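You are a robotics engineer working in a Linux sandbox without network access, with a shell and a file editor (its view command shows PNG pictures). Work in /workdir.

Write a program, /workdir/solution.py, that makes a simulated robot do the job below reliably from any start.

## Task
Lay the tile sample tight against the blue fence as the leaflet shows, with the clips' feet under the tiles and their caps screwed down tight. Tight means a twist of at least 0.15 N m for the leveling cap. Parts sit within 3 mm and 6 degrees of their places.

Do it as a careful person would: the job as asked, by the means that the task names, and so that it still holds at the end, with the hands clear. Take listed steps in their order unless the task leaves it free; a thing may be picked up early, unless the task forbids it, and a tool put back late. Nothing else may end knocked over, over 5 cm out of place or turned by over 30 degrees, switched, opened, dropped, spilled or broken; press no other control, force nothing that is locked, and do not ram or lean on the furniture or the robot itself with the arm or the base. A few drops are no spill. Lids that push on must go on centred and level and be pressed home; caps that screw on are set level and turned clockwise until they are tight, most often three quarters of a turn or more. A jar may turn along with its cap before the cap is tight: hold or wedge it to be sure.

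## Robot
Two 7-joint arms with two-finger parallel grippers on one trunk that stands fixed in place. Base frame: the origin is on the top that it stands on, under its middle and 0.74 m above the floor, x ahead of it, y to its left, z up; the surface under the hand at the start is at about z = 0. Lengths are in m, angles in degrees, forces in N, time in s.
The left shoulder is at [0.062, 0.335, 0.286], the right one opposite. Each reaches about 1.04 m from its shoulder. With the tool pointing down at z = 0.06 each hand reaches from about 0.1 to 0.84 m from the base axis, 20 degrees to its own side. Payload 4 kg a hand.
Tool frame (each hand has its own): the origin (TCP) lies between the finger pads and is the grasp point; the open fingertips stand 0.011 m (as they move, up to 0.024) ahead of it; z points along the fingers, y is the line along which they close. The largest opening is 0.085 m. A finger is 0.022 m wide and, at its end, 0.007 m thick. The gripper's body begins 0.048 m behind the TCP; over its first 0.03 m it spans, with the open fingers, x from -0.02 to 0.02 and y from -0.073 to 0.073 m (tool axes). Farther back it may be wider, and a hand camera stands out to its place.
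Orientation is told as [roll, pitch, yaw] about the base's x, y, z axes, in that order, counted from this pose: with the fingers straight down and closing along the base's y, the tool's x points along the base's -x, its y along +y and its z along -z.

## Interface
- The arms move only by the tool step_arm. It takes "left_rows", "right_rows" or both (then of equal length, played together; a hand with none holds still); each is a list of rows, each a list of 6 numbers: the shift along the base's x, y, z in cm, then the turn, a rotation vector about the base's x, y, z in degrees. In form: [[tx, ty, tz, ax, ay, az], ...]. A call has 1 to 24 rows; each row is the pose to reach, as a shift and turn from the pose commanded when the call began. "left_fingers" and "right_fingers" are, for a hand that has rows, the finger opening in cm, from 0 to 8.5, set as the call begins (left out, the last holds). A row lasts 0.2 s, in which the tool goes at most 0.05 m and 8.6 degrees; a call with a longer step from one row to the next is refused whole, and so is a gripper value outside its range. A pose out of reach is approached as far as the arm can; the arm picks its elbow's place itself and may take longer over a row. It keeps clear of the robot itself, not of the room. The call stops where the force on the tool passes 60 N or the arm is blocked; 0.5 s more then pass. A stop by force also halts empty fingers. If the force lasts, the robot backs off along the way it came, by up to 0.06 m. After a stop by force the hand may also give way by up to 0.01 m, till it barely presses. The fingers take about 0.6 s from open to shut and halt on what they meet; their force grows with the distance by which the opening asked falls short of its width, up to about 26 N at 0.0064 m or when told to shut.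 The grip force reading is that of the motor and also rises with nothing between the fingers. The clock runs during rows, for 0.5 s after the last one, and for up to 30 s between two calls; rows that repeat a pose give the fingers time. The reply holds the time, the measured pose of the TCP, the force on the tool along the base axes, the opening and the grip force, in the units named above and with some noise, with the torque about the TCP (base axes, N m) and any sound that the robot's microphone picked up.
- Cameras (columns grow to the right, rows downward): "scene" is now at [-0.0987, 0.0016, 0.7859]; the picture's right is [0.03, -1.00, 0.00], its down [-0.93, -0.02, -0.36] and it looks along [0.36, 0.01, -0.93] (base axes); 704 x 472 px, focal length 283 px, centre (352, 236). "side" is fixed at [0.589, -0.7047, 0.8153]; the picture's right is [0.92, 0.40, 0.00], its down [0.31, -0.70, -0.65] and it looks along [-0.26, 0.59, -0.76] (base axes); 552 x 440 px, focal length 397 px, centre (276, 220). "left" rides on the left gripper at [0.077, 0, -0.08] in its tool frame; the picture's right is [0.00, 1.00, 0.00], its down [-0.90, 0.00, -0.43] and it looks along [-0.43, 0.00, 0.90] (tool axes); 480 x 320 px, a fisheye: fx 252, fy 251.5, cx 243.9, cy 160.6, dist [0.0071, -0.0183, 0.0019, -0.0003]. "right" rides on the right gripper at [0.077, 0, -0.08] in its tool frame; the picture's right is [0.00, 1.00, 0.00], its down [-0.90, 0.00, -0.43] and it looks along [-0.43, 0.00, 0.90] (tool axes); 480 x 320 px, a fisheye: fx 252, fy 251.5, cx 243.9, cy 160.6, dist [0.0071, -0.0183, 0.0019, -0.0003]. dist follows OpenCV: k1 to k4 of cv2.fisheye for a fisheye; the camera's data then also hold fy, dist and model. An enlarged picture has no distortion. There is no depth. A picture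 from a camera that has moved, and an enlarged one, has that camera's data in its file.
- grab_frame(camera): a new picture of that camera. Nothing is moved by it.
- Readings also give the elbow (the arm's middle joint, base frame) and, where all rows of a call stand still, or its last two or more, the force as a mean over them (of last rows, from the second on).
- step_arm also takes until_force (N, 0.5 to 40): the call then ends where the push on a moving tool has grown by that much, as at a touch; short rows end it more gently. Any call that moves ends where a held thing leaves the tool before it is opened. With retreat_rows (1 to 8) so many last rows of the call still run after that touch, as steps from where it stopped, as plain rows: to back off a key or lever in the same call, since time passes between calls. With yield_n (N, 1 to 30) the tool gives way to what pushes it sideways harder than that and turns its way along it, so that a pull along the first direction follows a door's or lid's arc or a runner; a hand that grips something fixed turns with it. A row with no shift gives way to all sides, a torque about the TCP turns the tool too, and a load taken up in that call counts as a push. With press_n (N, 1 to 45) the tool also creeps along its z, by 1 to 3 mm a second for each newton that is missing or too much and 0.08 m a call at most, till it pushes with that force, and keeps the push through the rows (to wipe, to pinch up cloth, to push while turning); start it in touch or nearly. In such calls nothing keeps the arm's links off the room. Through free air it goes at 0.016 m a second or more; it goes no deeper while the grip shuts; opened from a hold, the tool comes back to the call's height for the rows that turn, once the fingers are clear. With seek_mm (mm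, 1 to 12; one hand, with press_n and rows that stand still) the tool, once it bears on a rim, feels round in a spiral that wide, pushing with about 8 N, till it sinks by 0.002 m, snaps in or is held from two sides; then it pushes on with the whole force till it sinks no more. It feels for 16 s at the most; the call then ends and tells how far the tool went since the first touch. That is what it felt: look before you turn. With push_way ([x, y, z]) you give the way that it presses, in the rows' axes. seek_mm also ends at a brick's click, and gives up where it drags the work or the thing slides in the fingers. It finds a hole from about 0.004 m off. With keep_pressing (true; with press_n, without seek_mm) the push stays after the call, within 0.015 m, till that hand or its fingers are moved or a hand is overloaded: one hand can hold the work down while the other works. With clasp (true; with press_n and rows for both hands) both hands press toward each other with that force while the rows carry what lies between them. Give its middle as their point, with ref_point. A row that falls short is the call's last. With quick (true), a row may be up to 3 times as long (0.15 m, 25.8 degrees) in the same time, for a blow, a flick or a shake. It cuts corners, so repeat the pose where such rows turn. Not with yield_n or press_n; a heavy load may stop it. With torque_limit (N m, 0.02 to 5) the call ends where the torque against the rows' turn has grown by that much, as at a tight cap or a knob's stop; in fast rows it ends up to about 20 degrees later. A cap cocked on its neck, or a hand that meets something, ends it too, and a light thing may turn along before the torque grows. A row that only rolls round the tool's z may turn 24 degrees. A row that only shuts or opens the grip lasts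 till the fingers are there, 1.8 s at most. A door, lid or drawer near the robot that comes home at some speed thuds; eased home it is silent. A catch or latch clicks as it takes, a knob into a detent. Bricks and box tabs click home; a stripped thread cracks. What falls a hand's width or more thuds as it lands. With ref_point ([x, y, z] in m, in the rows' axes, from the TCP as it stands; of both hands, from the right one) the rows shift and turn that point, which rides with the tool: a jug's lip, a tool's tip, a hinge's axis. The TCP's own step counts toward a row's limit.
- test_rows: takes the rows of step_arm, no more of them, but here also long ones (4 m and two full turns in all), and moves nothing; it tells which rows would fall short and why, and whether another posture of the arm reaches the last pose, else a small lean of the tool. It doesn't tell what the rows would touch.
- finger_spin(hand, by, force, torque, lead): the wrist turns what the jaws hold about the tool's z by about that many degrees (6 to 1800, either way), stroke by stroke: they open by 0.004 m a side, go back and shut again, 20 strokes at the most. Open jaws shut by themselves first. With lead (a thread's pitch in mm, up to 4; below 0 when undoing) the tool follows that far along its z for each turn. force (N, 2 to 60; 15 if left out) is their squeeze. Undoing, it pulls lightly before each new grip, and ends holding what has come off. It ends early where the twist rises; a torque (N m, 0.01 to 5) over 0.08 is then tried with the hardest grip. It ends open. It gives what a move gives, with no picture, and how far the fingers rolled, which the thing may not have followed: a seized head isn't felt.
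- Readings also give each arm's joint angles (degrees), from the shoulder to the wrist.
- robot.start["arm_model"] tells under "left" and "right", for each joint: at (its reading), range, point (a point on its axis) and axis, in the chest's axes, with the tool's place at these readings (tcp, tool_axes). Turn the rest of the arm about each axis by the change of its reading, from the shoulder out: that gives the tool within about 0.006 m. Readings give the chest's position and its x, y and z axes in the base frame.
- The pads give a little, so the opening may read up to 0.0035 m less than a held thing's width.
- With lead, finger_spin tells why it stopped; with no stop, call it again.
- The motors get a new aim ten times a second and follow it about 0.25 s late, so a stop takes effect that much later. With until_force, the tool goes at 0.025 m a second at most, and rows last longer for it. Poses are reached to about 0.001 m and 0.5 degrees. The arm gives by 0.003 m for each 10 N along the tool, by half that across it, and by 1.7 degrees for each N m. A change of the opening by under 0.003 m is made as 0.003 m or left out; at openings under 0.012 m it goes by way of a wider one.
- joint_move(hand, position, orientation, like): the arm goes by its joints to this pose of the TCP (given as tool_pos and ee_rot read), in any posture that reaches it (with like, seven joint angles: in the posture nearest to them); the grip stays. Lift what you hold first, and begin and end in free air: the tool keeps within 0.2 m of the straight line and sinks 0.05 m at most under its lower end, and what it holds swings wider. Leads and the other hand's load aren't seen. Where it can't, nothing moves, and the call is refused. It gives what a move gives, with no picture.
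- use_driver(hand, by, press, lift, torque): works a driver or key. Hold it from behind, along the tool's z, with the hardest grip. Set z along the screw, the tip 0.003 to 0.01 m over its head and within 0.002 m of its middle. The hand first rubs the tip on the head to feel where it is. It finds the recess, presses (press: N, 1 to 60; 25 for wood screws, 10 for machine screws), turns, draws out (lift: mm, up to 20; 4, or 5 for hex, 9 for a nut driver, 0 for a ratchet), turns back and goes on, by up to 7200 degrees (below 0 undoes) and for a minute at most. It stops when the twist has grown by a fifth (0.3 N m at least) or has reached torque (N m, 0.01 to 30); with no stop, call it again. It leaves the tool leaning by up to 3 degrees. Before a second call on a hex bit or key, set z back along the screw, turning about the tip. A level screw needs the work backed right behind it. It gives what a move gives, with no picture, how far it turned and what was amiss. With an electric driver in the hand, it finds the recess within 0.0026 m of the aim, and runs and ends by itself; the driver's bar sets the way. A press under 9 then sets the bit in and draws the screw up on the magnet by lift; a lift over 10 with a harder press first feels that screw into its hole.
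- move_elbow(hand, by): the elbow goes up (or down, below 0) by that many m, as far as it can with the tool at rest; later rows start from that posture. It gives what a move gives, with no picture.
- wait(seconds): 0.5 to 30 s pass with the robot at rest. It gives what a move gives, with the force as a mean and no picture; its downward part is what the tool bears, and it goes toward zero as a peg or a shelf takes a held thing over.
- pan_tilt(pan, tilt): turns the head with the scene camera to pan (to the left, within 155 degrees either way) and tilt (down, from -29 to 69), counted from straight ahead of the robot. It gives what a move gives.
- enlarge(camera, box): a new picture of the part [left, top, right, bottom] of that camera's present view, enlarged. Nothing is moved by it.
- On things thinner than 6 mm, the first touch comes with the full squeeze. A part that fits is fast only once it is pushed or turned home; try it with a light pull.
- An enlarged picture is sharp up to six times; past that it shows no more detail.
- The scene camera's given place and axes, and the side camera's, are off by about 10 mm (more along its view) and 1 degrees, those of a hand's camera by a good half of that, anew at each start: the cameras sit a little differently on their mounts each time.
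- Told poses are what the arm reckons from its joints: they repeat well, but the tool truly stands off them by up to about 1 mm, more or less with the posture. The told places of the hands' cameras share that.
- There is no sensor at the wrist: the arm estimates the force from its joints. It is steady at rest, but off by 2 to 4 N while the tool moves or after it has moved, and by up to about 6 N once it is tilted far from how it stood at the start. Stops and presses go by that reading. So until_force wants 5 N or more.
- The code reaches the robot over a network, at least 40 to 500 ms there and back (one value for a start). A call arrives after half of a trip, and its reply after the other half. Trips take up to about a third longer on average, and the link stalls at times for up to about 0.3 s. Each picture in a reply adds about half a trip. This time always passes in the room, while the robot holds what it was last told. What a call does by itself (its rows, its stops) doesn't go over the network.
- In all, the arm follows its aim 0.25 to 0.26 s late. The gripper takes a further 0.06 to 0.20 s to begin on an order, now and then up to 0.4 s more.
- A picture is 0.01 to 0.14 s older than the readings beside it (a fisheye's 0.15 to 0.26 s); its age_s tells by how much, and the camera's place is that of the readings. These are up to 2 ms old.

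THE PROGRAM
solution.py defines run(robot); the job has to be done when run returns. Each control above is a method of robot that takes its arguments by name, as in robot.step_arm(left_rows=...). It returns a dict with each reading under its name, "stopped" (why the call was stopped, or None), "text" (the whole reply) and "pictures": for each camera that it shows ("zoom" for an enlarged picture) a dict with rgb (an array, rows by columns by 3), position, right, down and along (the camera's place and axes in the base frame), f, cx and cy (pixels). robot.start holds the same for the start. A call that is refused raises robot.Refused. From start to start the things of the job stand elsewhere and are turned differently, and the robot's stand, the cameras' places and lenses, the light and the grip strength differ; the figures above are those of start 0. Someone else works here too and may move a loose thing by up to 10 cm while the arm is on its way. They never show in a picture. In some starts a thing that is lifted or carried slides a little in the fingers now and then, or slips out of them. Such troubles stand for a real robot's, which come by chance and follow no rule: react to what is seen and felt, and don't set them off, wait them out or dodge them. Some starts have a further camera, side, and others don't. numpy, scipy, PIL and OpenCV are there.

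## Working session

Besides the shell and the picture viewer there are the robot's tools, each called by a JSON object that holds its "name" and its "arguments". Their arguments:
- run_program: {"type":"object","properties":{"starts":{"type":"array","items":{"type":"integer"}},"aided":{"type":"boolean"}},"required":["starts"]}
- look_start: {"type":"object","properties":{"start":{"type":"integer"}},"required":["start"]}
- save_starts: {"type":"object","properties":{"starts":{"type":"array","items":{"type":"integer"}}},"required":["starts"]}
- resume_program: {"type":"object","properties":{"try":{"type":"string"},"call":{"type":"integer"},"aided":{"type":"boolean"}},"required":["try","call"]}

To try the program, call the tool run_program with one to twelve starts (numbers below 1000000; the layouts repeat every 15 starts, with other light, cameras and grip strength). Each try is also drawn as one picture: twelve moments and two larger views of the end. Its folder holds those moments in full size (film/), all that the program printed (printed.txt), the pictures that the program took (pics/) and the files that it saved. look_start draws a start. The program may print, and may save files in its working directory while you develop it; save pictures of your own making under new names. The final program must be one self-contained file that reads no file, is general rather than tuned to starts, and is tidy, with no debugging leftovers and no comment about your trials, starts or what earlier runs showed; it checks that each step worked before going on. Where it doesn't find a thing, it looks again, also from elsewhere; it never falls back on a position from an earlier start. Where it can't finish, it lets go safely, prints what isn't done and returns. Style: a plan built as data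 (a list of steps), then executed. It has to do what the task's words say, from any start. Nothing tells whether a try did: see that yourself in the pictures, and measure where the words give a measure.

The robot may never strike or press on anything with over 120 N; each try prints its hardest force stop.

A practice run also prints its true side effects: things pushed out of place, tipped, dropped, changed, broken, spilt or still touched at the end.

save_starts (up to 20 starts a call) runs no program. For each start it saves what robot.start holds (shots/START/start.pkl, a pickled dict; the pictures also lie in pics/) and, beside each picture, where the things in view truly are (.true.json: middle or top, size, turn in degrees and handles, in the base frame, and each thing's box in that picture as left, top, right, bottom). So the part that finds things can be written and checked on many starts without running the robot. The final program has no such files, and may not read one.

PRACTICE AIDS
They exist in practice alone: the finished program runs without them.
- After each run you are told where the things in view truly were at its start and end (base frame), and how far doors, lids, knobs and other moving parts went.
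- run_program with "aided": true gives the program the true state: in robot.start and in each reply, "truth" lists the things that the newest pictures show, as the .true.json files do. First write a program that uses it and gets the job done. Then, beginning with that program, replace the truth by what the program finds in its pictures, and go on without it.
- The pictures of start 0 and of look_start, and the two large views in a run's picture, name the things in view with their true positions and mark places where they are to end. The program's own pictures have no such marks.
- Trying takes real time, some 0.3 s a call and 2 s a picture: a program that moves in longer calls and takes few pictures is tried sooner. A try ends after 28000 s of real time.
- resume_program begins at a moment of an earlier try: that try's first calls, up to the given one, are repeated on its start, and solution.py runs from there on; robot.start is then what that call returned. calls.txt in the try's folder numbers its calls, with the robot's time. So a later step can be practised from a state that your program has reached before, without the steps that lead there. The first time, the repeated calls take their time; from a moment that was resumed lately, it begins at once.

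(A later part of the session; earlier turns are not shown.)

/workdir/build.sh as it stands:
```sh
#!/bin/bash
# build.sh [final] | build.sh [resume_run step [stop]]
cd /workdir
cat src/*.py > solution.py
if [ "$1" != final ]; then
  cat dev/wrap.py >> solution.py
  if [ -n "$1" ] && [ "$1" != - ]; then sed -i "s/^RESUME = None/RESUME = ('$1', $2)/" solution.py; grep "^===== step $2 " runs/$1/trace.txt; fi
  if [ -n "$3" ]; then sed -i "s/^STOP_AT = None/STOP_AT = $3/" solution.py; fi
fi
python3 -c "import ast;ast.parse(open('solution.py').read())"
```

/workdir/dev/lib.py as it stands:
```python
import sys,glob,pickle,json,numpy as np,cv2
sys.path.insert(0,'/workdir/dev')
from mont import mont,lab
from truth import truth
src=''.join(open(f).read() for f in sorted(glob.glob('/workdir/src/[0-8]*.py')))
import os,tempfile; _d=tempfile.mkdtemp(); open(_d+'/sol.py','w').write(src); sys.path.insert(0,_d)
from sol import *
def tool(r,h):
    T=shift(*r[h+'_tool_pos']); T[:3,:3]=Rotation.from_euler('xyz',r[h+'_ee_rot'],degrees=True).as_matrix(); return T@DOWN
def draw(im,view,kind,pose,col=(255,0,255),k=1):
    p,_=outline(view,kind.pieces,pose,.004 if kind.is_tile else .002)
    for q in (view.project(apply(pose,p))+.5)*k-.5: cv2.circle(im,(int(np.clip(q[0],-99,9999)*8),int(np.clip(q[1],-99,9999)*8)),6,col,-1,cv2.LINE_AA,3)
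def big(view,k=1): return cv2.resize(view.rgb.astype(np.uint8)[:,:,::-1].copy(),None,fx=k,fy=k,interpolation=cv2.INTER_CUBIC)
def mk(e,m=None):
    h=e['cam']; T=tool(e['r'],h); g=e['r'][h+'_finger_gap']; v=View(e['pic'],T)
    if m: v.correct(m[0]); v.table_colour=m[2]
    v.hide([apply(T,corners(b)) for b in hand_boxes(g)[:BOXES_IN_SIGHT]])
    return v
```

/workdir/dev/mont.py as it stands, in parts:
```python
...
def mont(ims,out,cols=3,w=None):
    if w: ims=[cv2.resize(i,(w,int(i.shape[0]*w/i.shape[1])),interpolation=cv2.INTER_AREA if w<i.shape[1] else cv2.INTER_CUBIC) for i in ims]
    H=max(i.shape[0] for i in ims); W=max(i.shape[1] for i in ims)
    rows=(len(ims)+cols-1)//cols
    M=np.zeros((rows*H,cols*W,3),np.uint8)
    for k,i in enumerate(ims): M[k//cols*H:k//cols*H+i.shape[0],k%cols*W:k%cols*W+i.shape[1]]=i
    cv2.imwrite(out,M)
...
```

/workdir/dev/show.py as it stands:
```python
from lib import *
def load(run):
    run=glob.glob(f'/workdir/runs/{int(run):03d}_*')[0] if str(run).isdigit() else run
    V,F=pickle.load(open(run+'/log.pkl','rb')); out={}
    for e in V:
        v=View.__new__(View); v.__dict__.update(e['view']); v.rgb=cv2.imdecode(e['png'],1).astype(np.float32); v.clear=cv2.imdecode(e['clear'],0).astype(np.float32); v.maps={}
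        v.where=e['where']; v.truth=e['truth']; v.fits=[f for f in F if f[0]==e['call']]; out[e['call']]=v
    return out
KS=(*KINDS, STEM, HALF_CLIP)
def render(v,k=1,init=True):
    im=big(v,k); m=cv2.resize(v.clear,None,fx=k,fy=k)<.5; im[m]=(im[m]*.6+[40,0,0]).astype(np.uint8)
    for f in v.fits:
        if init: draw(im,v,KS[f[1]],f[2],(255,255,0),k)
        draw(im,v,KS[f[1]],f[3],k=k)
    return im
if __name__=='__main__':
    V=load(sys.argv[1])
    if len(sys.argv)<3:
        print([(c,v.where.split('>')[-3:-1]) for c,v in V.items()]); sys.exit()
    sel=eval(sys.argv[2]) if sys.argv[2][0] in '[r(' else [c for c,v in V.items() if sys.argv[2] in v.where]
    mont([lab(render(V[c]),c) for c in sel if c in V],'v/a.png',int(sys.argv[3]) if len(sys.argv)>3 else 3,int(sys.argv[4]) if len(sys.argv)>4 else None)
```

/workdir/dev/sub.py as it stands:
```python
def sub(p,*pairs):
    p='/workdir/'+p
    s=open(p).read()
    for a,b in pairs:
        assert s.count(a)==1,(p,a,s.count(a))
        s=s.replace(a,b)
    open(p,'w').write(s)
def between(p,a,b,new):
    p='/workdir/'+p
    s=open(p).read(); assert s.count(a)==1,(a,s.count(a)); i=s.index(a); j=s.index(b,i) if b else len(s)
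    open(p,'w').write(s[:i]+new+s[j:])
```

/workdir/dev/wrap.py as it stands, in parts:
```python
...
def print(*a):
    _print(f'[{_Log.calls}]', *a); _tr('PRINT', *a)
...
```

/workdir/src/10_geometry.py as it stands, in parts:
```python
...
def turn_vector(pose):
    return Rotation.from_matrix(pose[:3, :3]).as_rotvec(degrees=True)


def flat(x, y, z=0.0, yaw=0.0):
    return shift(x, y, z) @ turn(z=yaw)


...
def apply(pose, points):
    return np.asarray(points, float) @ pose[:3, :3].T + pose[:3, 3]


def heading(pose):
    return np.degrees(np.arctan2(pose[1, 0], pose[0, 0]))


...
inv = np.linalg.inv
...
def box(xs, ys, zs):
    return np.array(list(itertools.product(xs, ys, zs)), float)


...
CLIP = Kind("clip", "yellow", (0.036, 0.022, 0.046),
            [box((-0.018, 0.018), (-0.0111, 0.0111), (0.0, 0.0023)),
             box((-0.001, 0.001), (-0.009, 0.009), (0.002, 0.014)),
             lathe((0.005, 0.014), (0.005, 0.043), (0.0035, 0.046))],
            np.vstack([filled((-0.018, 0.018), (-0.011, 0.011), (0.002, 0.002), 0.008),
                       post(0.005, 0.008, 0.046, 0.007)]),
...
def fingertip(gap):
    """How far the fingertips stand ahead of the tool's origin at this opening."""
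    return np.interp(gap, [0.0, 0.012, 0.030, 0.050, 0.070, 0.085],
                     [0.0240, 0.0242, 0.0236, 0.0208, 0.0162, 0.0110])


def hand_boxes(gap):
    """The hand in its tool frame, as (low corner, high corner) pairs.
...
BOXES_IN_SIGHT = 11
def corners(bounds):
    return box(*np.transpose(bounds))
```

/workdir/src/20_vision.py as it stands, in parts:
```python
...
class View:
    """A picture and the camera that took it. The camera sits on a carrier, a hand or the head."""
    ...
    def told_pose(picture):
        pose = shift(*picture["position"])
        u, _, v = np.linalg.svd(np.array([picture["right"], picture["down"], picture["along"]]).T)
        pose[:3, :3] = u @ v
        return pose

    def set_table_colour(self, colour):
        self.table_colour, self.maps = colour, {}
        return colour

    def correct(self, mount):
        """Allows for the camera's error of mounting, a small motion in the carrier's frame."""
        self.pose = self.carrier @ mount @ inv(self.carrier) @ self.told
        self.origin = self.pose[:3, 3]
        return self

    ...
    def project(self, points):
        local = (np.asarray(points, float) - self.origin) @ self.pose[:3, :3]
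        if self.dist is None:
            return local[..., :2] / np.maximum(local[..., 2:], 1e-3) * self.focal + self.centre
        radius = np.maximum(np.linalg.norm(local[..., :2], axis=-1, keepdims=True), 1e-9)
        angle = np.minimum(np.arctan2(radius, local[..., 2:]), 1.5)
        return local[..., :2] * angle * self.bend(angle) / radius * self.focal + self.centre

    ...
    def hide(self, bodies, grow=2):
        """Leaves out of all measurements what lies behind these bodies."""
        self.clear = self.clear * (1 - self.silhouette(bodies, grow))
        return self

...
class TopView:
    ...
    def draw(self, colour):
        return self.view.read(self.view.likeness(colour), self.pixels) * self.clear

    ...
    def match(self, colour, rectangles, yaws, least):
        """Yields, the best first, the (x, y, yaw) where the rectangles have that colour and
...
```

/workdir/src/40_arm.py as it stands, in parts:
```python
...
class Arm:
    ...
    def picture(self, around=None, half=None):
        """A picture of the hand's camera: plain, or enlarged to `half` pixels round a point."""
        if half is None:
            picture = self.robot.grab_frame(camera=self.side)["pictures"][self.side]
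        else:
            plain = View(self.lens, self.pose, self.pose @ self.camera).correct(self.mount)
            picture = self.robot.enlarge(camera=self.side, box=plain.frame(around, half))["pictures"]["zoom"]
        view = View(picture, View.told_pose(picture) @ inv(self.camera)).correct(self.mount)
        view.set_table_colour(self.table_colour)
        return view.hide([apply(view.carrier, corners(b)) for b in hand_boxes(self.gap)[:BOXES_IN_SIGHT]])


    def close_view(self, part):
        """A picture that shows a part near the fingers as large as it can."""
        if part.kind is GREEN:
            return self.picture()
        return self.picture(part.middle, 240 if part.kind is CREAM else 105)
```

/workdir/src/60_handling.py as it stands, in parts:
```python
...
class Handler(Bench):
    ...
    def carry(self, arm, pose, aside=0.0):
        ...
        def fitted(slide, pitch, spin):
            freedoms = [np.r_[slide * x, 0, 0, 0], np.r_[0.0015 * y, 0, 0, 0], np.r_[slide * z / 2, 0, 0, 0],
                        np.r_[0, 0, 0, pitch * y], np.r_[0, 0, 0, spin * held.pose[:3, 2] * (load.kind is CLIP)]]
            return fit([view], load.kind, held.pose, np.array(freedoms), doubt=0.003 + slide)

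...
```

```bash
cd /workdir/dev && python3 show.py 18 && cat > t1.py <<'E'
from show import *
V=load(18)
ims=[]
for c,v in V.items():
    if 'calibrate' in v.where and len(ims)<14:
        ims.append((c,v))
sel=[ims[0],ims[3],ims[7],ims[10]]
out=[]
for c,v in sel:
    im=big(v,2)
    g=0.070
    for s in (-1,1):
        pts=box((-0.011,0.011),(s*g/2,s*(g/2+0.007)),[fingertip(g)])
        for q in (v.project(apply(v.carrier,pts))+.5)*2-.5: cv2.circle(im,(int(q[0]),int(q[1])),2,(255,0,255),-1)
    out.append(lab(im,c))
mont(out,'/workdir/v/a.png',2)
E
python3 t1.py
```

```text
[(10, ['survey']), (11, ['survey']), (14, ['survey', 'calibrate']), (17, ['survey', 'calibrate']), (20, ['survey', 'calibrate']), (23, ['survey', 'calibrate']), (26, ['survey', 'calibrate']), (29, ['survey', 'calibrate']), (32, ['survey', 'calibrate']), (41, ['survey', 'calibrate']), (44, ['survey', 'calibrate']), (47, ['survey', 'calibrate']), (50, ['survey', 'calibrate']), (53, ['survey', 'calibrate']), (56, ['survey', 'calibrate']), (60, ['survey', 'calibrate']), (64, ['survey']), (65, ['survey']), (68, ['approach', 'look']), (70, ['take', 'close_view']), (79, ['carry', 'close_view']), (99, ['seat', 'inspect_tiles']), (102, ['approach', 'look']), (104, ['take', 'close_view']), (114, ['carry', 'close_view']), (134, ['seat', 'inspect_tiles']), (137, ['approach', 'look']), (139, ['take', 'close_view']), (146, ['carry', 'close_view']), (184, ['set_clip', 'close_view'])]
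```

View /workdir/v/a.png

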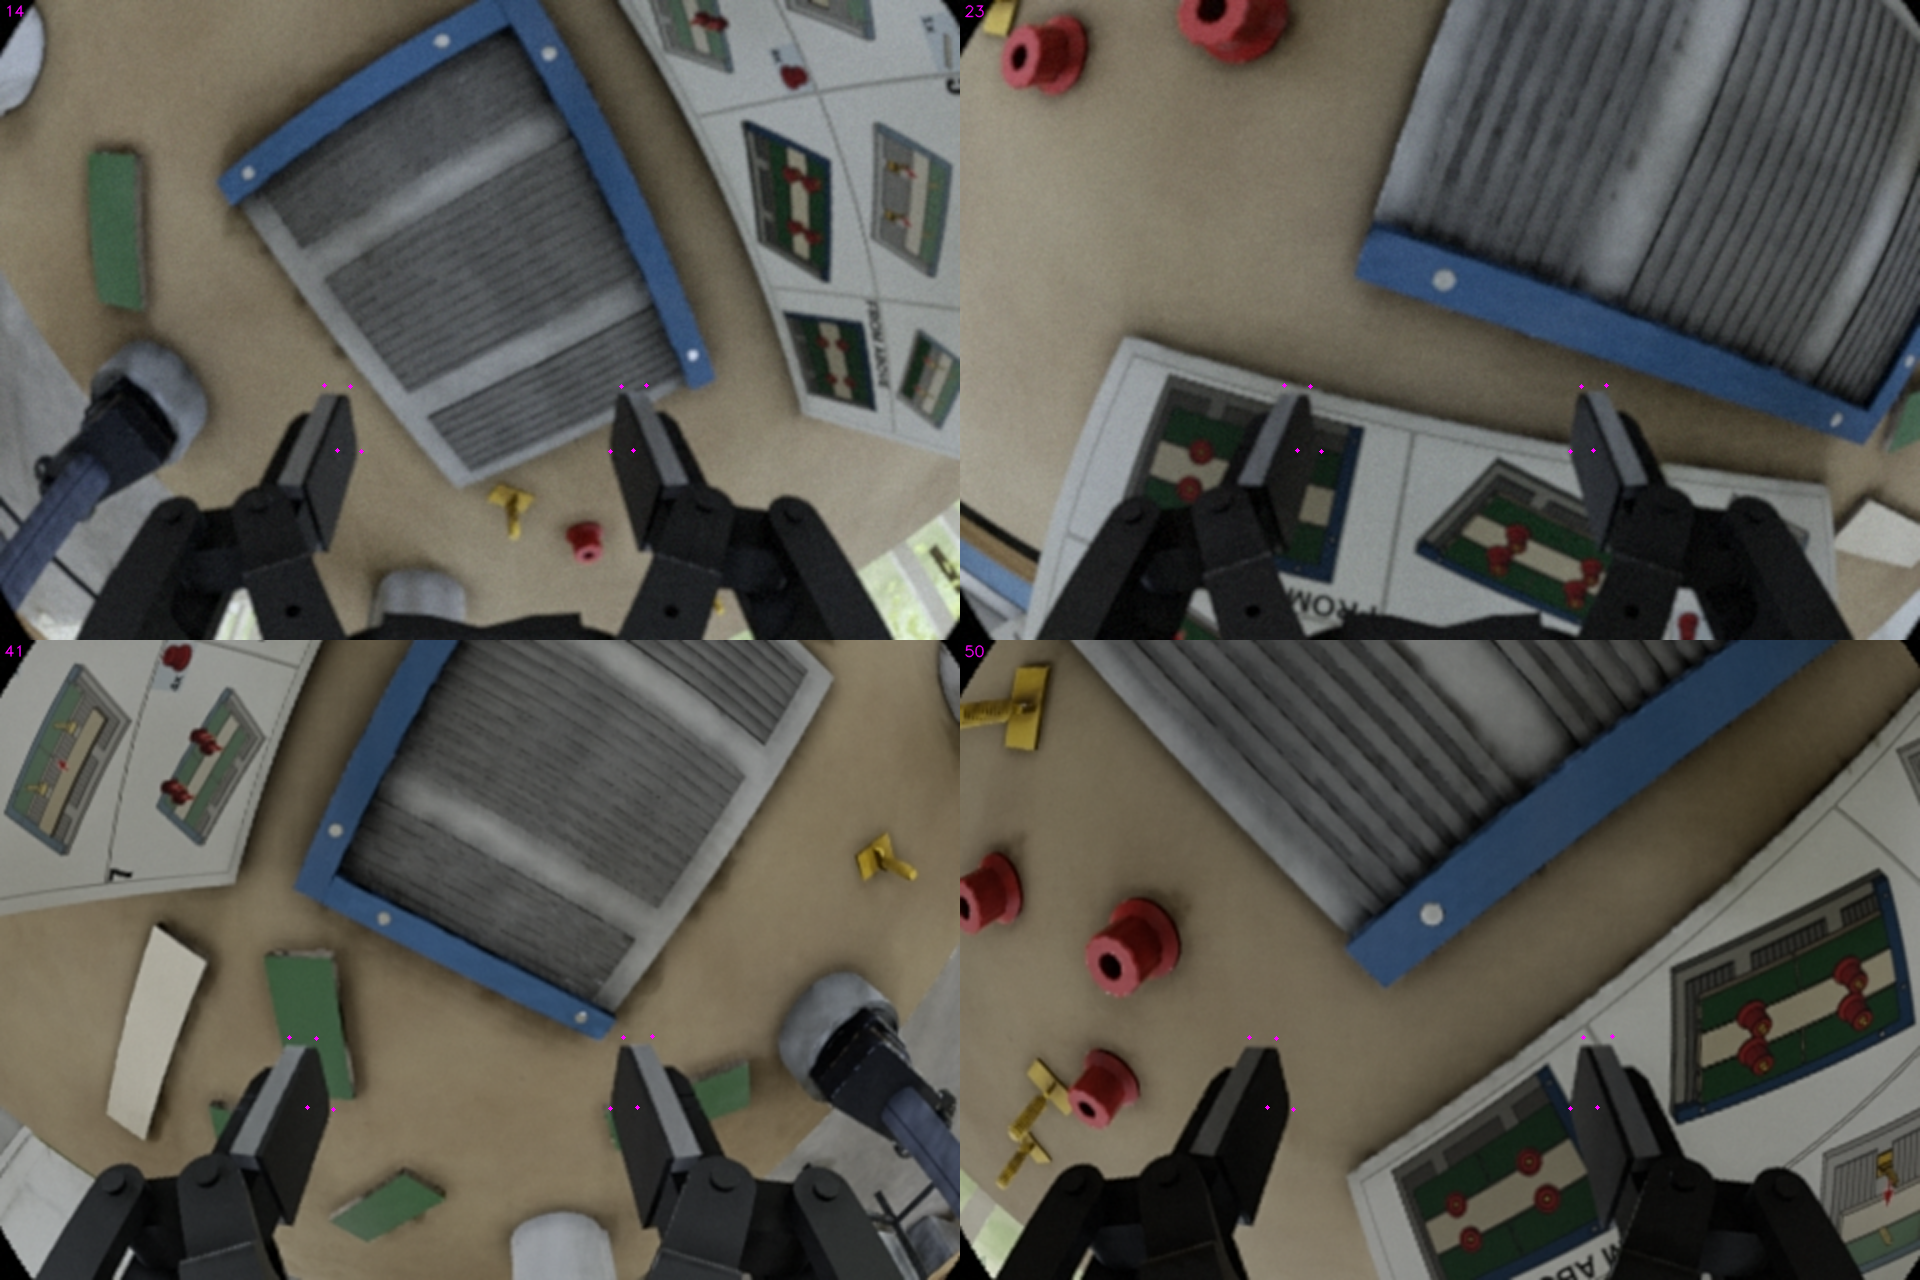

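```bash
cd /workdir/dev && cat > t1.py <<'E'
from show import *
V=load(18)
out=[]
for c,g in ((139,0.034),(146,0.0097),(184,0.0207),(79,.0496)):
    v=V[c]; print(c,v.rgb.shape,v.focal,v.centre,v.dist, np.round(inv(v.carrier)@v.told,4)[:3].tolist(), np.round(v.carrier[:3,3],4))
    im=big(v,2)
    for s in (-1,1):
        pts=box((-0.011,0.011),(s*g/2,s*(g/2+0.007)),[fingertip(g),fingertip(g)-.0375])
        for q in (v.project(apply(v.carrier,pts))+.5)*2-.5: cv2.circle(im,(int(q[0]),int(q[1])),2,(255,0,255),-1)
    out.append(lab(im,c))
mont(out,'/workdir/v/a.png',2)
E
python3 t1.py; grep -n "^14[0-9] \|^13[5-9] " ../runs/018_start0/trace.txt | cut -c1-250
```

```text
139 (480, 480, 3) [495. 495.] [244.3 194.7] None [[-0.0004, -0.9026, -0.4305, 0.0771], [1.0, -0.0001, -0.0007, -0.0012], [0.0006, -0.4305, 0.9026, -0.0807]] [ 0.0688 -0.13    0.0749]
146 (480, 480, 3) [467.4 467.4] [241.6 122.5] None [[-0.0004, -0.9026, -0.4305, 0.0771], [1.0, -0.0001, -0.0007, -0.0012], [0.0006, -0.4305, 0.9026, -0.0807]] [0.312  0.0079 0.1142]
184 (480, 480, 3) [499. 499.] [241.6 207.4] None [[-0.0004, -0.9026, -0.4305, 0.0771], [1.0, -0.0001, -0.0007, -0.0012], [0.0006, -0.4305, 0.9026, -0.0807]] [0.3388 0.009  0.0959]
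79 (320, 480, 3) [252.  251.5] [243.4 160.1] [ 0.0071 -0.0183  0.0019 -0.0003] [[-0.0004, -0.9026, -0.4305, 0.0771], [1.0, -0.0001, -0.0007, -0.0012], [0.0006, -0.4305, 0.9026, -0.0807]] [0.3458 0.0054 0.0943]
121:136 213s L set_clip>fetch>approach>travel>follow 18 {'left_fingers': 3.4} [0.071, -0.1305, 0.1066] [-0.4, -0.1, 61.7] F [0.7, 0.5, 0.2] Tz 0.01 g 0.0344 q [68, 38, -32, 99, 26, 50, 6]  
122:137 grab_frame set_clip>fetch>approach>look>picture {'camera': 'left'}
123:138 216s L set_clip>fetch>take>follow 4 {'left_fingers': 3.4} [0.0697, -0.1295, 0.0747] [0.0, 0.1, 67.5] F [0.6, 2.4, 0.8] Tz 0.03 g 0.0344 q [70, 41, -29, 101, 27, 45, 0]  
124:139 enlarge set_clip>fetch>take>close_view>picture {'camera': 'left', 'box': [137, 73, 347, 283]}
126:140 217s L set_clip>fetch>take>settle>glide>follow 2  [0.0696, -0.1297, 0.0752] [0.0, 0.1, 66.5] F [1.1, 2.2, 0.0] Tz 0.0 g 0.0344 q [70, 41, -30, 101, 27, 45, 1]  
127:141 220s L set_clip>fetch>take>lower>bear 9 {'until_force': 6.0} [0.0697, -0.1295, 0.0418] [0.0, 0.0, 66.5] F [-0.3, 2.2, 0.2] Tz 0.15 g 0.0344 q [71, 44, -27, 102, 29, 40, -1]  
128:142 221s L set_clip>fetch>take>fingers 1 {'left_fingers': 0} [0.0697, -0.1295, 0.0417] [0.0, 0.1, 66.5] F [-0.3, 2.2, 0.3] Tz 0.14 g 0.0097 q [71, 44, -27, 102, 30, 40, -1]  
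129:143 222s L set_clip>fetch>take>rise>glide>follow 5  [0.0698, -0.1291, 0.1138] [0.0, 0.1, 66.5] F [-1.0, -0.7, 1.8] Tz -0.26 g 0.0097 q [67, 38, -33, 99, 26, 51, 2]  
130:145 227s L set_clip>carry>travel>follow 18  [0.3121, 0.0106, 0.1142] [0.3, 0.2, -179.6] F [-1.4, 0.4, 0.6] Tz 0.02 g 0.0097 q [49, 28, -3, 110, 2, 41, -54]  
131:146 enlarge set_clip>carry>close_view>picture {'camera': 'left', 'box': [138, 103, 348, 313]}
133:147 229s L set_clip>set_down>settle>glide>follow 4  [0.3155, 0.0097, 0.0699] [0.0, -0.5, -174.5] F [-1.3, 0.6, 2.3] Tz 0.01 g 0.0097 q [50, 33, -1, 112, 1, 35, -57]  
134:148 230s L set_clip>set_down>settle>glide>follow 2  [0.3157, 0.0093, 0.0713] [0.0, -0.5, -174.0] F [-1.6, 0.0, 1.1] Tz -0.08 g 0.0097 q [50, 33, -1, 112, 0, 35, -58]  
135:149 231s L set_clip>set_down>settle>glide>follow 2  [0.3155, 0.0083, 0.0701] [0.1, 0.0, -174.0] F [-0.8, 0.8, 0.1] Tz 0.0 g 0.0097 q [51, 33, -1, 112, 1, 35, -58]  
```

View /workdir/v/a.png

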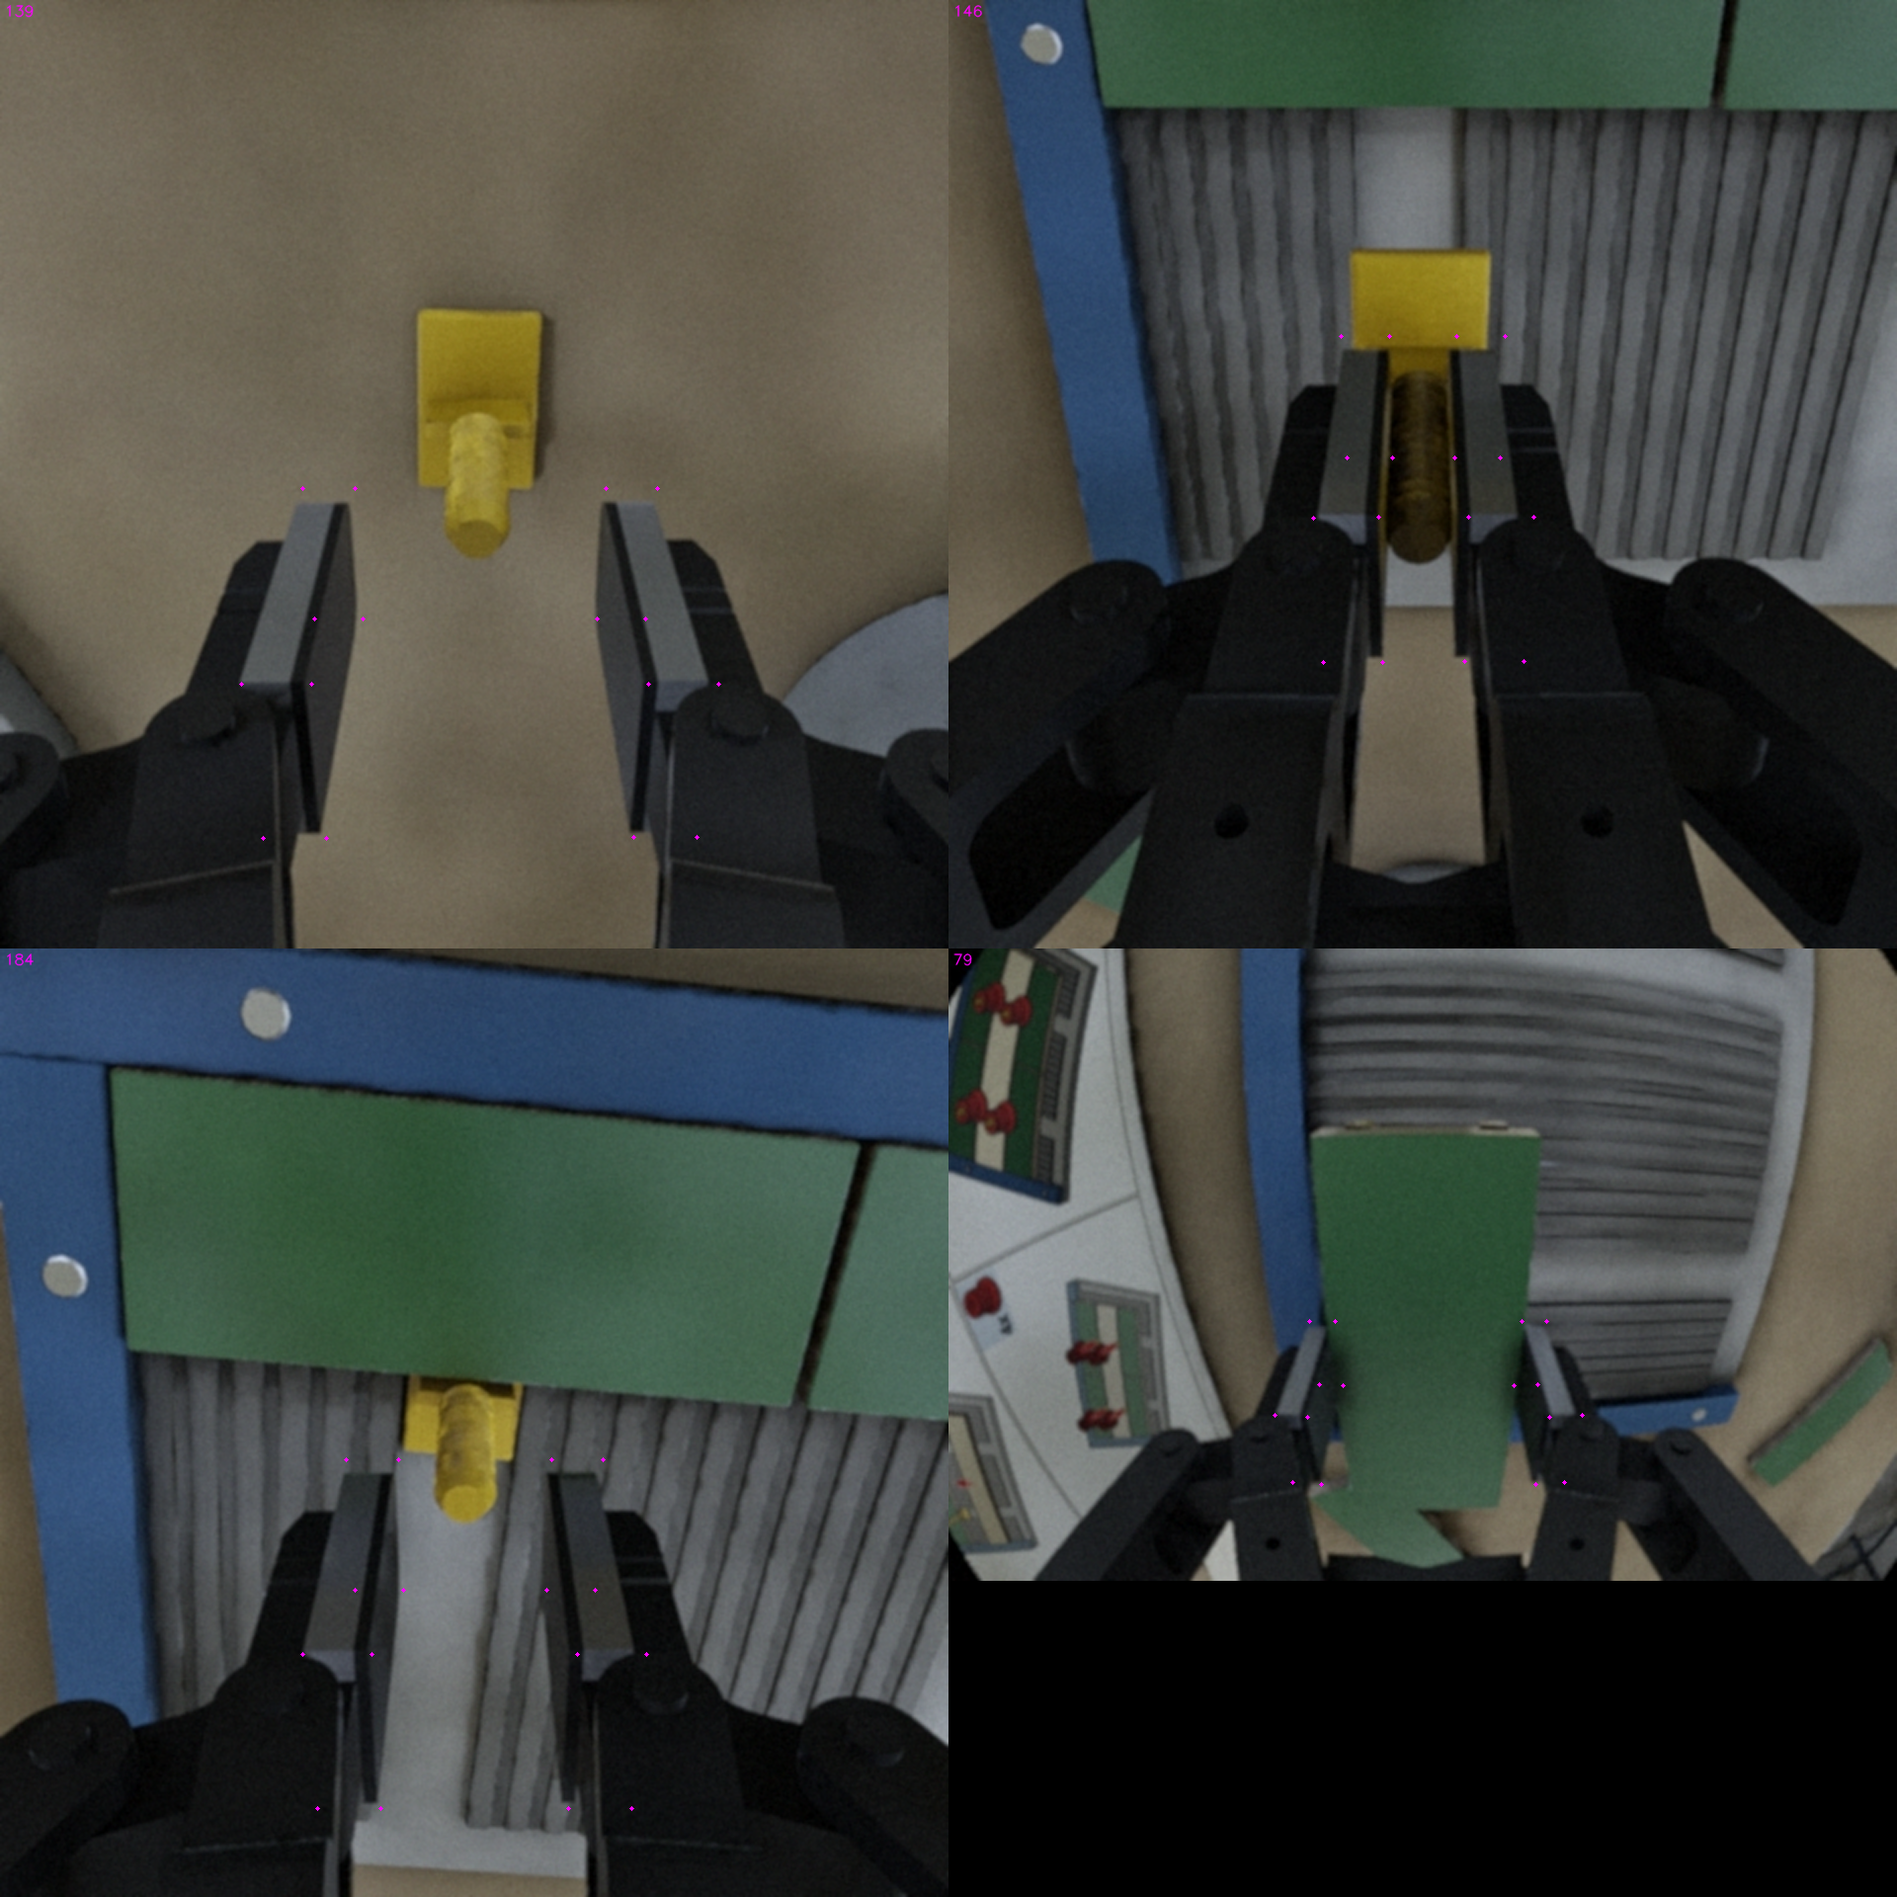

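```bash
cd /workdir/dev && cat > t1.py <<'E'
from show import *
V=load(18)
out=[]
for c in (139,146,184):
    v=V[c]
    t=min([t for t in v.truth if 'clip' in t['name']],key=lambda t:np.linalg.norm(t['centre'][:2]-v.carrier[:2,3]))
    print(c,t, np.round(v.carrier[:3,3],4), heading(v.carrier))
    P=flat(*t['centre'][:2],t['centre'][2]-.023,t['yaw']+90)
    print(' true in tool',np.round((inv(v.carrier)@P)[:3,3]*1000,1), 'init in tool',np.round((inv(v.carrier)@v.fits[0][2])[:3,3]*1000,1))
    im=big(v,4)
    draw(im,v,CLIP,P,(0,255,0),4); draw(im,v,CLIP,v.fits[0][2],(255,255,0),4)
    out.append(lab(im[400:1300,600:1300].copy(),c))
mont(out,'/workdir/v/a.png',3)
E
python3 t1.py
```

```text
139 {'name': 'leveling clip', 'centre': [0.07, -0.129, 0.023], 'size': [0.022, 0.036, 0.046], 'yaw': 156.0, 'tilt': 0, 'foot_top_z': [0.0, 0.046]} [ 0.0688 -0.13    0.0749] -112.46243049151452
 true in tool [-1.5 -0.7 74.9] init in tool [-0.6 -0.9 74.9]
146 {'name': 'leveling clip', 'centre': [0.312, 0.01, 0.096], 'size': [0.022, 0.036, 0.046], 'yaw': -90.0, 'tilt': 0, 'foot_top_z': [0.072, 0.119]} [0.312  0.0079 0.1142] 0.37033788854843663
 true in tool [-0.1 -2.4 41.2] init in tool [ 0.3 -2.8 41.8]
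184 {'name': 'leveling clip', 'centre': [0.333, 0.012, 0.035], 'size': [0.022, 0.036, 0.046], 'yaw': -91.0, 'tilt': 0, 'foot_top_z': [0.012, 0.058]} [0.3388 0.009  0.0959] 5.698468783297237
 true in tool [-5.1 -3.6 83.9] init in tool [-1.4 -2.4 83.9]
```

View /workdir/v/a.png

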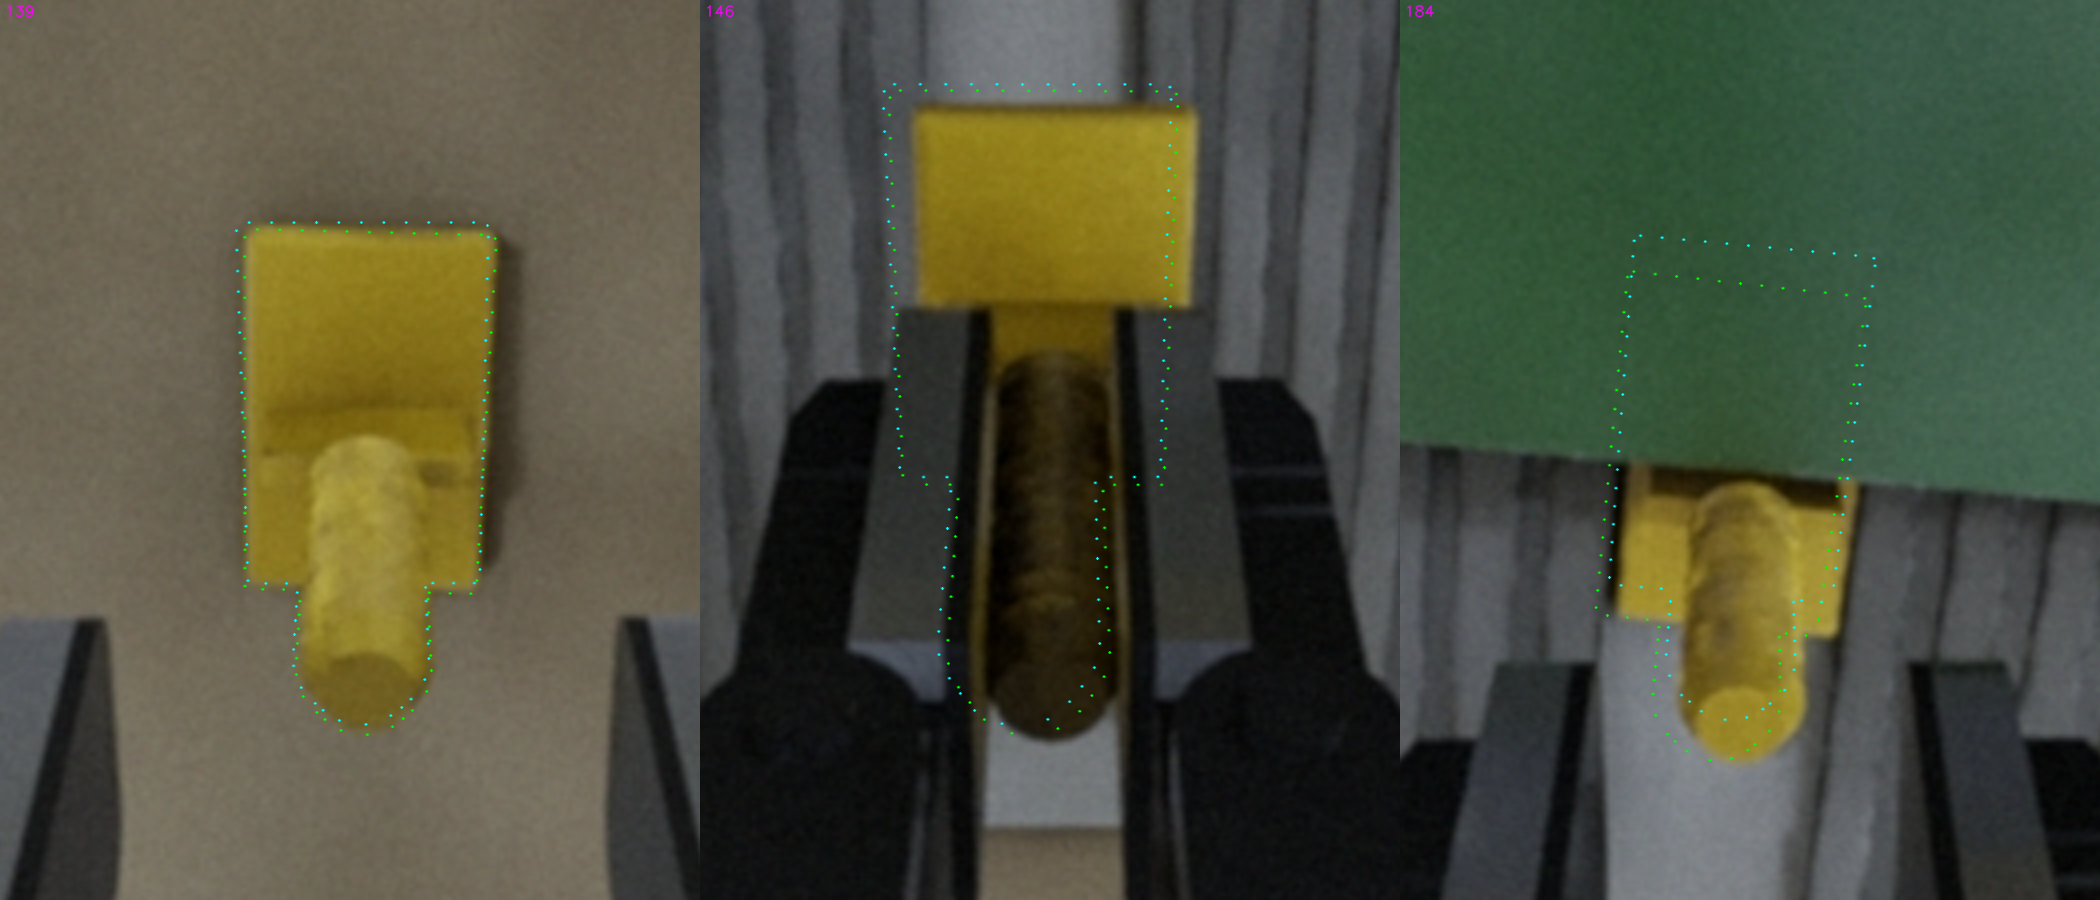

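```bash
cd /workdir/dev && cat > t1.py <<'E'
from show import *
import re
V=load(18)
R={}
for l in open('/workdir/runs/018_start0/trace.txt'):
    m=re.match(r'(\d+) \d+s ([LR]) .*?(\[[-\d., ]+\]) (\[[-\d., ]+\]) F',l)
    if m: R[int(m[1])]=(m[2],eval(m[3]),eval(m[4]))
for c,v in V.items():
    if 'overview' in v.where or c<12 or c in (64,65): continue
    k=max(x for x in R if x<=c); h,p,r=R[k]
    T=tool({'a_tool_pos':p,'a_ee_rot':r},'a')
    cam=inv(T)@v.told
    d=v.told[:3,3]-apply(T,[0.077,0,-0.08])
    print(c,h,np.round(p,3),round(r[2]),'cam in tool',np.round(cam[:3,3]*1000,1),'base offset',np.round(d*1000,1),np.round(turn_vector(cam@inv(inv(v.carrier)@v.told)),2))
for s in range(15):
    r=pickle.load(open(f'/workdir/shots/{s}/start.pkl','rb'))
    for h in ('left','right'):
        T=tool(r,h); c=View.told_pose(r['pictures'][h]); print(s,h,np.round((c[:3,3]-apply(T,[0.077,0,-0.08]))*1000,1),np.round(turn_vector(inv(T)@c),2),r[h+'_ee_rot'],end=' | ')
    print()
E
python3 t1.py
```

```text
14 L [ 0.313 -0.025  0.22 ] -120 cam in tool [ 76.1   0.4 -80.8] base offset [-0.1 -1.   0.8] [-0.07 -0.03 -0.06]
17 L [0.302 0.043 0.22 ] 140 cam in tool [ 78.1   1.  -81. ] base offset [ 0.2 -1.5  1. ] [-0.08 -0.01 -0.  ]
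20 L [0.379 0.009 0.22 ] 20 cam in tool [ 77.3  -1.3 -80.6] base offset [ 0.1 -1.3  0.6] [-0.03  0.02 -0.04]
23 L [ 0.416 -0.164  0.095] 20 cam in tool [ 77.8  -1.  -80.6] base offset [-0.4 -1.2  0.6] [-0.02  0.01 -0.  ]
26 L [0.388 0.078 0.095] 40 cam in tool [ 77.9  -0.9 -80.5] base offset [-0.1 -1.3  0.5] [-0.07 -0.02  0.05]
29 L [0.354 0.065 0.095] -180 cam in tool [ 76.9   1.3 -80.8] base offset [-0.1 -1.3  0.8] [-0.04  0.06  0.02]
32 L [0.196 0.071 0.096] -140 cam in tool [ 76.    0.8 -80. ] base offset [-0.3 -1.2 -0. ] [ 0.    0.05 -0.  ]
41 R [0.316 0.033 0.22 ] 120 cam in tool [ 78.1   0.2 -78.9] base offset [ 0.3 -1.1 -1.1] [ 0.03 -0.01 -0.04]
44 R [ 0.304 -0.035  0.22 ] -140 cam in tool [ 76.6   0.6 -79.1] base offset [ 0.1 -0.7 -0.9] [-0.03  0.07 -0.01]
47 R [ 0.38  -0.022  0.22 ] -20 cam in tool [ 76.3  -0.6 -78.9] base offset [ 0.4 -0.8 -1.1] [-0.02  0.05 -0.01]
50 R [ 0.413 -0.183  0.095] -40 cam in tool [ 76.1  -0.2 -79.3] base offset [ 0.5 -0.7 -0.7] [-0.05  0.03 -0.04]
53 R [0.393 0.06  0.095] -20 cam in tool [ 76.2  -1.2 -79.1] base offset [ 0.3 -1.4 -0.9] [ 0.    0.05 -0.04]
56 R [0.355 0.065 0.095] 180 cam in tool [ 77.3   0.7 -79. ] base offset [ 0.3 -0.7 -1. ] [-0.1   0.06 -0.05]
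60 R [0.196 0.095 0.095] 140 cam in tool [ 77.8   0.3 -79.2] base offset [ 0.4 -0.7 -0.8] [-0.08  0.09 -0.03]
68 L [0.375 0.37  0.1  ] -71 cam in tool [ 76.1  -0.4 -80.8] base offset [-0.1 -1.   0.8] [-0.09 -0.1  -0.06]
70 L [0.378 0.372 0.034] -70 cam in tool [ 76.   -0.7 -80.6] base offset [-0.3 -1.1  0.6] [-0.02 -0.04 -0.07]
79 L [0.347 0.007 0.094] 90 cam in tool [ 78.3  -0.1 -81. ] base offset [ 0.1 -1.3  1. ] [ 0.04  0.03 -0.06]
99 L [0.343 0.011 0.1  ] -180 cam in tool [ 77.    1.5 -80.7] base offset [-0.  -1.5  0.7] [-0.03  0.04  0.02]
102 L [0.362 0.195 0.1  ] 119 cam in tool [ 78.3   0.7 -80.6] base offset [-0.  -1.4  0.6] [-0.05 -0.   -0.07]
104 L [0.362 0.196 0.032] 119 cam in tool [ 78.    0.6 -80.7] base offset [ 0.  -1.2  0.7] [-0.04  0.05 -0.03]
114 L [ 0.348 -0.118  0.094] 90 cam in tool [ 78.1  -0.1 -80.9] base offset [ 0.1 -1.1  0.9] [-0.02  0.04 -0.07]
134 L [ 0.343 -0.114  0.1  ] -180 cam in tool [ 77.    1.4 -80.7] base offset [ 0.  -1.4  0.7] [-0.02  0.04  0.03]
137 L [ 0.071 -0.13   0.107] 62 cam in tool [ 78.   -1.  -80.9] base offset [ 0.4 -1.3  0.9] [-0.08  0.09 -0.05]
139 L [ 0.07  -0.13   0.075] 68 cam in tool [ 77.9  -0.7 -80.9] base offset [ 0.3 -1.1  0.9] [-0.04  0.   -0.04]
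146 L [0.312 0.011 0.114] -180 cam in tool [ 77.    1.5 -80.6] base offset [-0.  -1.5  0.6] [-0.07 -0.03  0.03]
184 L [0.338 0.011 0.096] -174 cam in tool [ 77.2   1.2 -80.6] base offset [ 0.3 -1.2  0.6] [-0.01 -0.03  0.  ]
0 left [-0.1 -1.2  0.7] [-19.97 -20.03  88.39] [0.0, 0.0, 0.0] | 0 right [ 0.2 -0.8 -0.9] [-19.99 -20.05  88.41] [0.0, 0.0, 0.0] | 
1 left [ 0.1 -1.2  0.6] [-19.91 -19.98  88.45] [0.0, 0.0, 0.1] | 1 right [ 0.4 -0.4 -0.5] [-19.93 -19.97  88.41] [0.1, -0.1, 0.0] | 
2 left [0.8 0.8 0.6] [-19.94 -19.92  88.44] [0.1, -0.1, 0.0] | 2 right [ 0.2  0.4 -0.5] [-19.97 -19.9   88.44] [0.0, -0.1, 0.0] | 
3 left [ 0.1 -1.   0.8] [-20.05 -19.99  88.33] [0.0, 0.0, 0.1] | 3 right [ 0.2 -0.7 -0.9] [-20.   -19.93  88.28] [0.0, 0.0, 0.0] | 
4 left [ 0.2 -0.7  0.7] [-20.05 -19.96  88.29] [0.0, 0.0, 0.1] | 4 right [ 0.3 -0.5 -0.8] [-19.99 -19.98  88.29] [0.0, -0.1, 0.1] | 
5 left [-0.8 -0.6  0.7] [-20.01 -19.97  88.33] [0.0, 0.0, 0.0] | 5 right [-0.8 -0.4 -0.9] [-19.96 -19.99  88.31] [0.1, -0.1, 0.0] | 
6 left [0.8 0.9 0.3] [-20.03 -20.04  88.39] [0.0, 0.0, -0.1] | 6 right [-0.2  0.6 -0.7] [-19.98 -20.05  88.45] [0.1, -0.1, 0.0] | 
7 left [-0.8  0.4  0.6] [-20.03 -20.04  88.34] [0.0, 0.0, 0.0] | 7 right [-0.8 -0.1 -0.7] [-20.09 -20.05  88.33] [0.0, 0.0, 0.0] | 
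8 left [ 0.8 -0.4  0.4] [-20.01 -19.99  88.32] [0.0, 0.0, 0.0] | 8 right [ 0.7  0.  -0.6] [-20.   -20.03  88.38] [0.0, 0.0, 0.0] | 
9 left [0.7 0.2 0.6] [-20.   -19.95  88.29] [0.0, 0.0, -0.1] | 9 right [ 0.5  0.5 -0.6] [-19.95 -20.01  88.3 ] [0.0, 0.0, -0.1] | 
10 left [ 0.1 -0.9  0.4] [-19.99 -19.92  88.47] [0.0, -0.1, 0.0] | 10 right [ 0.5 -0.6 -0.6] [-20.02 -19.94  88.45] [-0.1, 0.1, -0.1] | 
11 left [-1.   0.9  0.8] [-19.94 -19.99  88.43] [-0.1, -0.1, 0.0] | 11 right [-0.4 -0.3 -0.5] [-19.92 -19.96  88.46] [0.0, -0.1, 0.0] | 
12 left [0.8 1.  0.6] [-20.01 -20.06  88.35] [0.0, 0.0, 0.0] | 12 right [ 0.3  0.7 -0.5] [-19.93 -20.04  88.35] [0.0, -0.2, 0.1] | 
13 left [-1.4 -0.3  0.6] [-20.08 -19.96  88.39] [0.0, -0.1, 0.0] | 13 right [-0.8 -0.7 -1. ] [-20.05 -19.97  88.41] [0.1, 0.0, 0.1] | 
14 left [ 0.6 -0.8  0.4] [-19.9  -19.94  88.35] [0.0, 0.0, 0.0] | 14 right [ 0.6 -0.1 -0.7] [-19.9  -19.93  88.35] [-0.1, -0.1, 0.2] | 
```

```bash
cd /workdir/dev && cat > e.py <<'E'
from sub import *
between('src/40_arm.py','        if half is None:\n            picture = self.robot.grab_frame','    def close_view','''        def as_view(picture):
            return View(picture, self.pose, self.pose @ self.camera).correct(self.mount)

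        if half is None:
            view = as_view(self.robot.grab_frame(camera=self.side)["pictures"][self.side])
        else:
            frame = as_view(self.lens).frame(around, half)
            view = as_view(self.robot.enlarge(camera=self.side, box=frame)["pictures"]["zoom"])
        view.set_table_colour(self.table_colour)
        return view.hide([apply(self.pose, corners(b)) for b in hand_boxes(self.gap)[:BOXES_IN_SIGHT]])

''')
sub('src/60_handling.py',("np.r_[0.0015 * y, 0, 0, 0]","np.r_[0.0007 * y, 0, 0, 0]"))
E
python3 e.py && cd .. && ./build.sh
```

```text
(no output)
```

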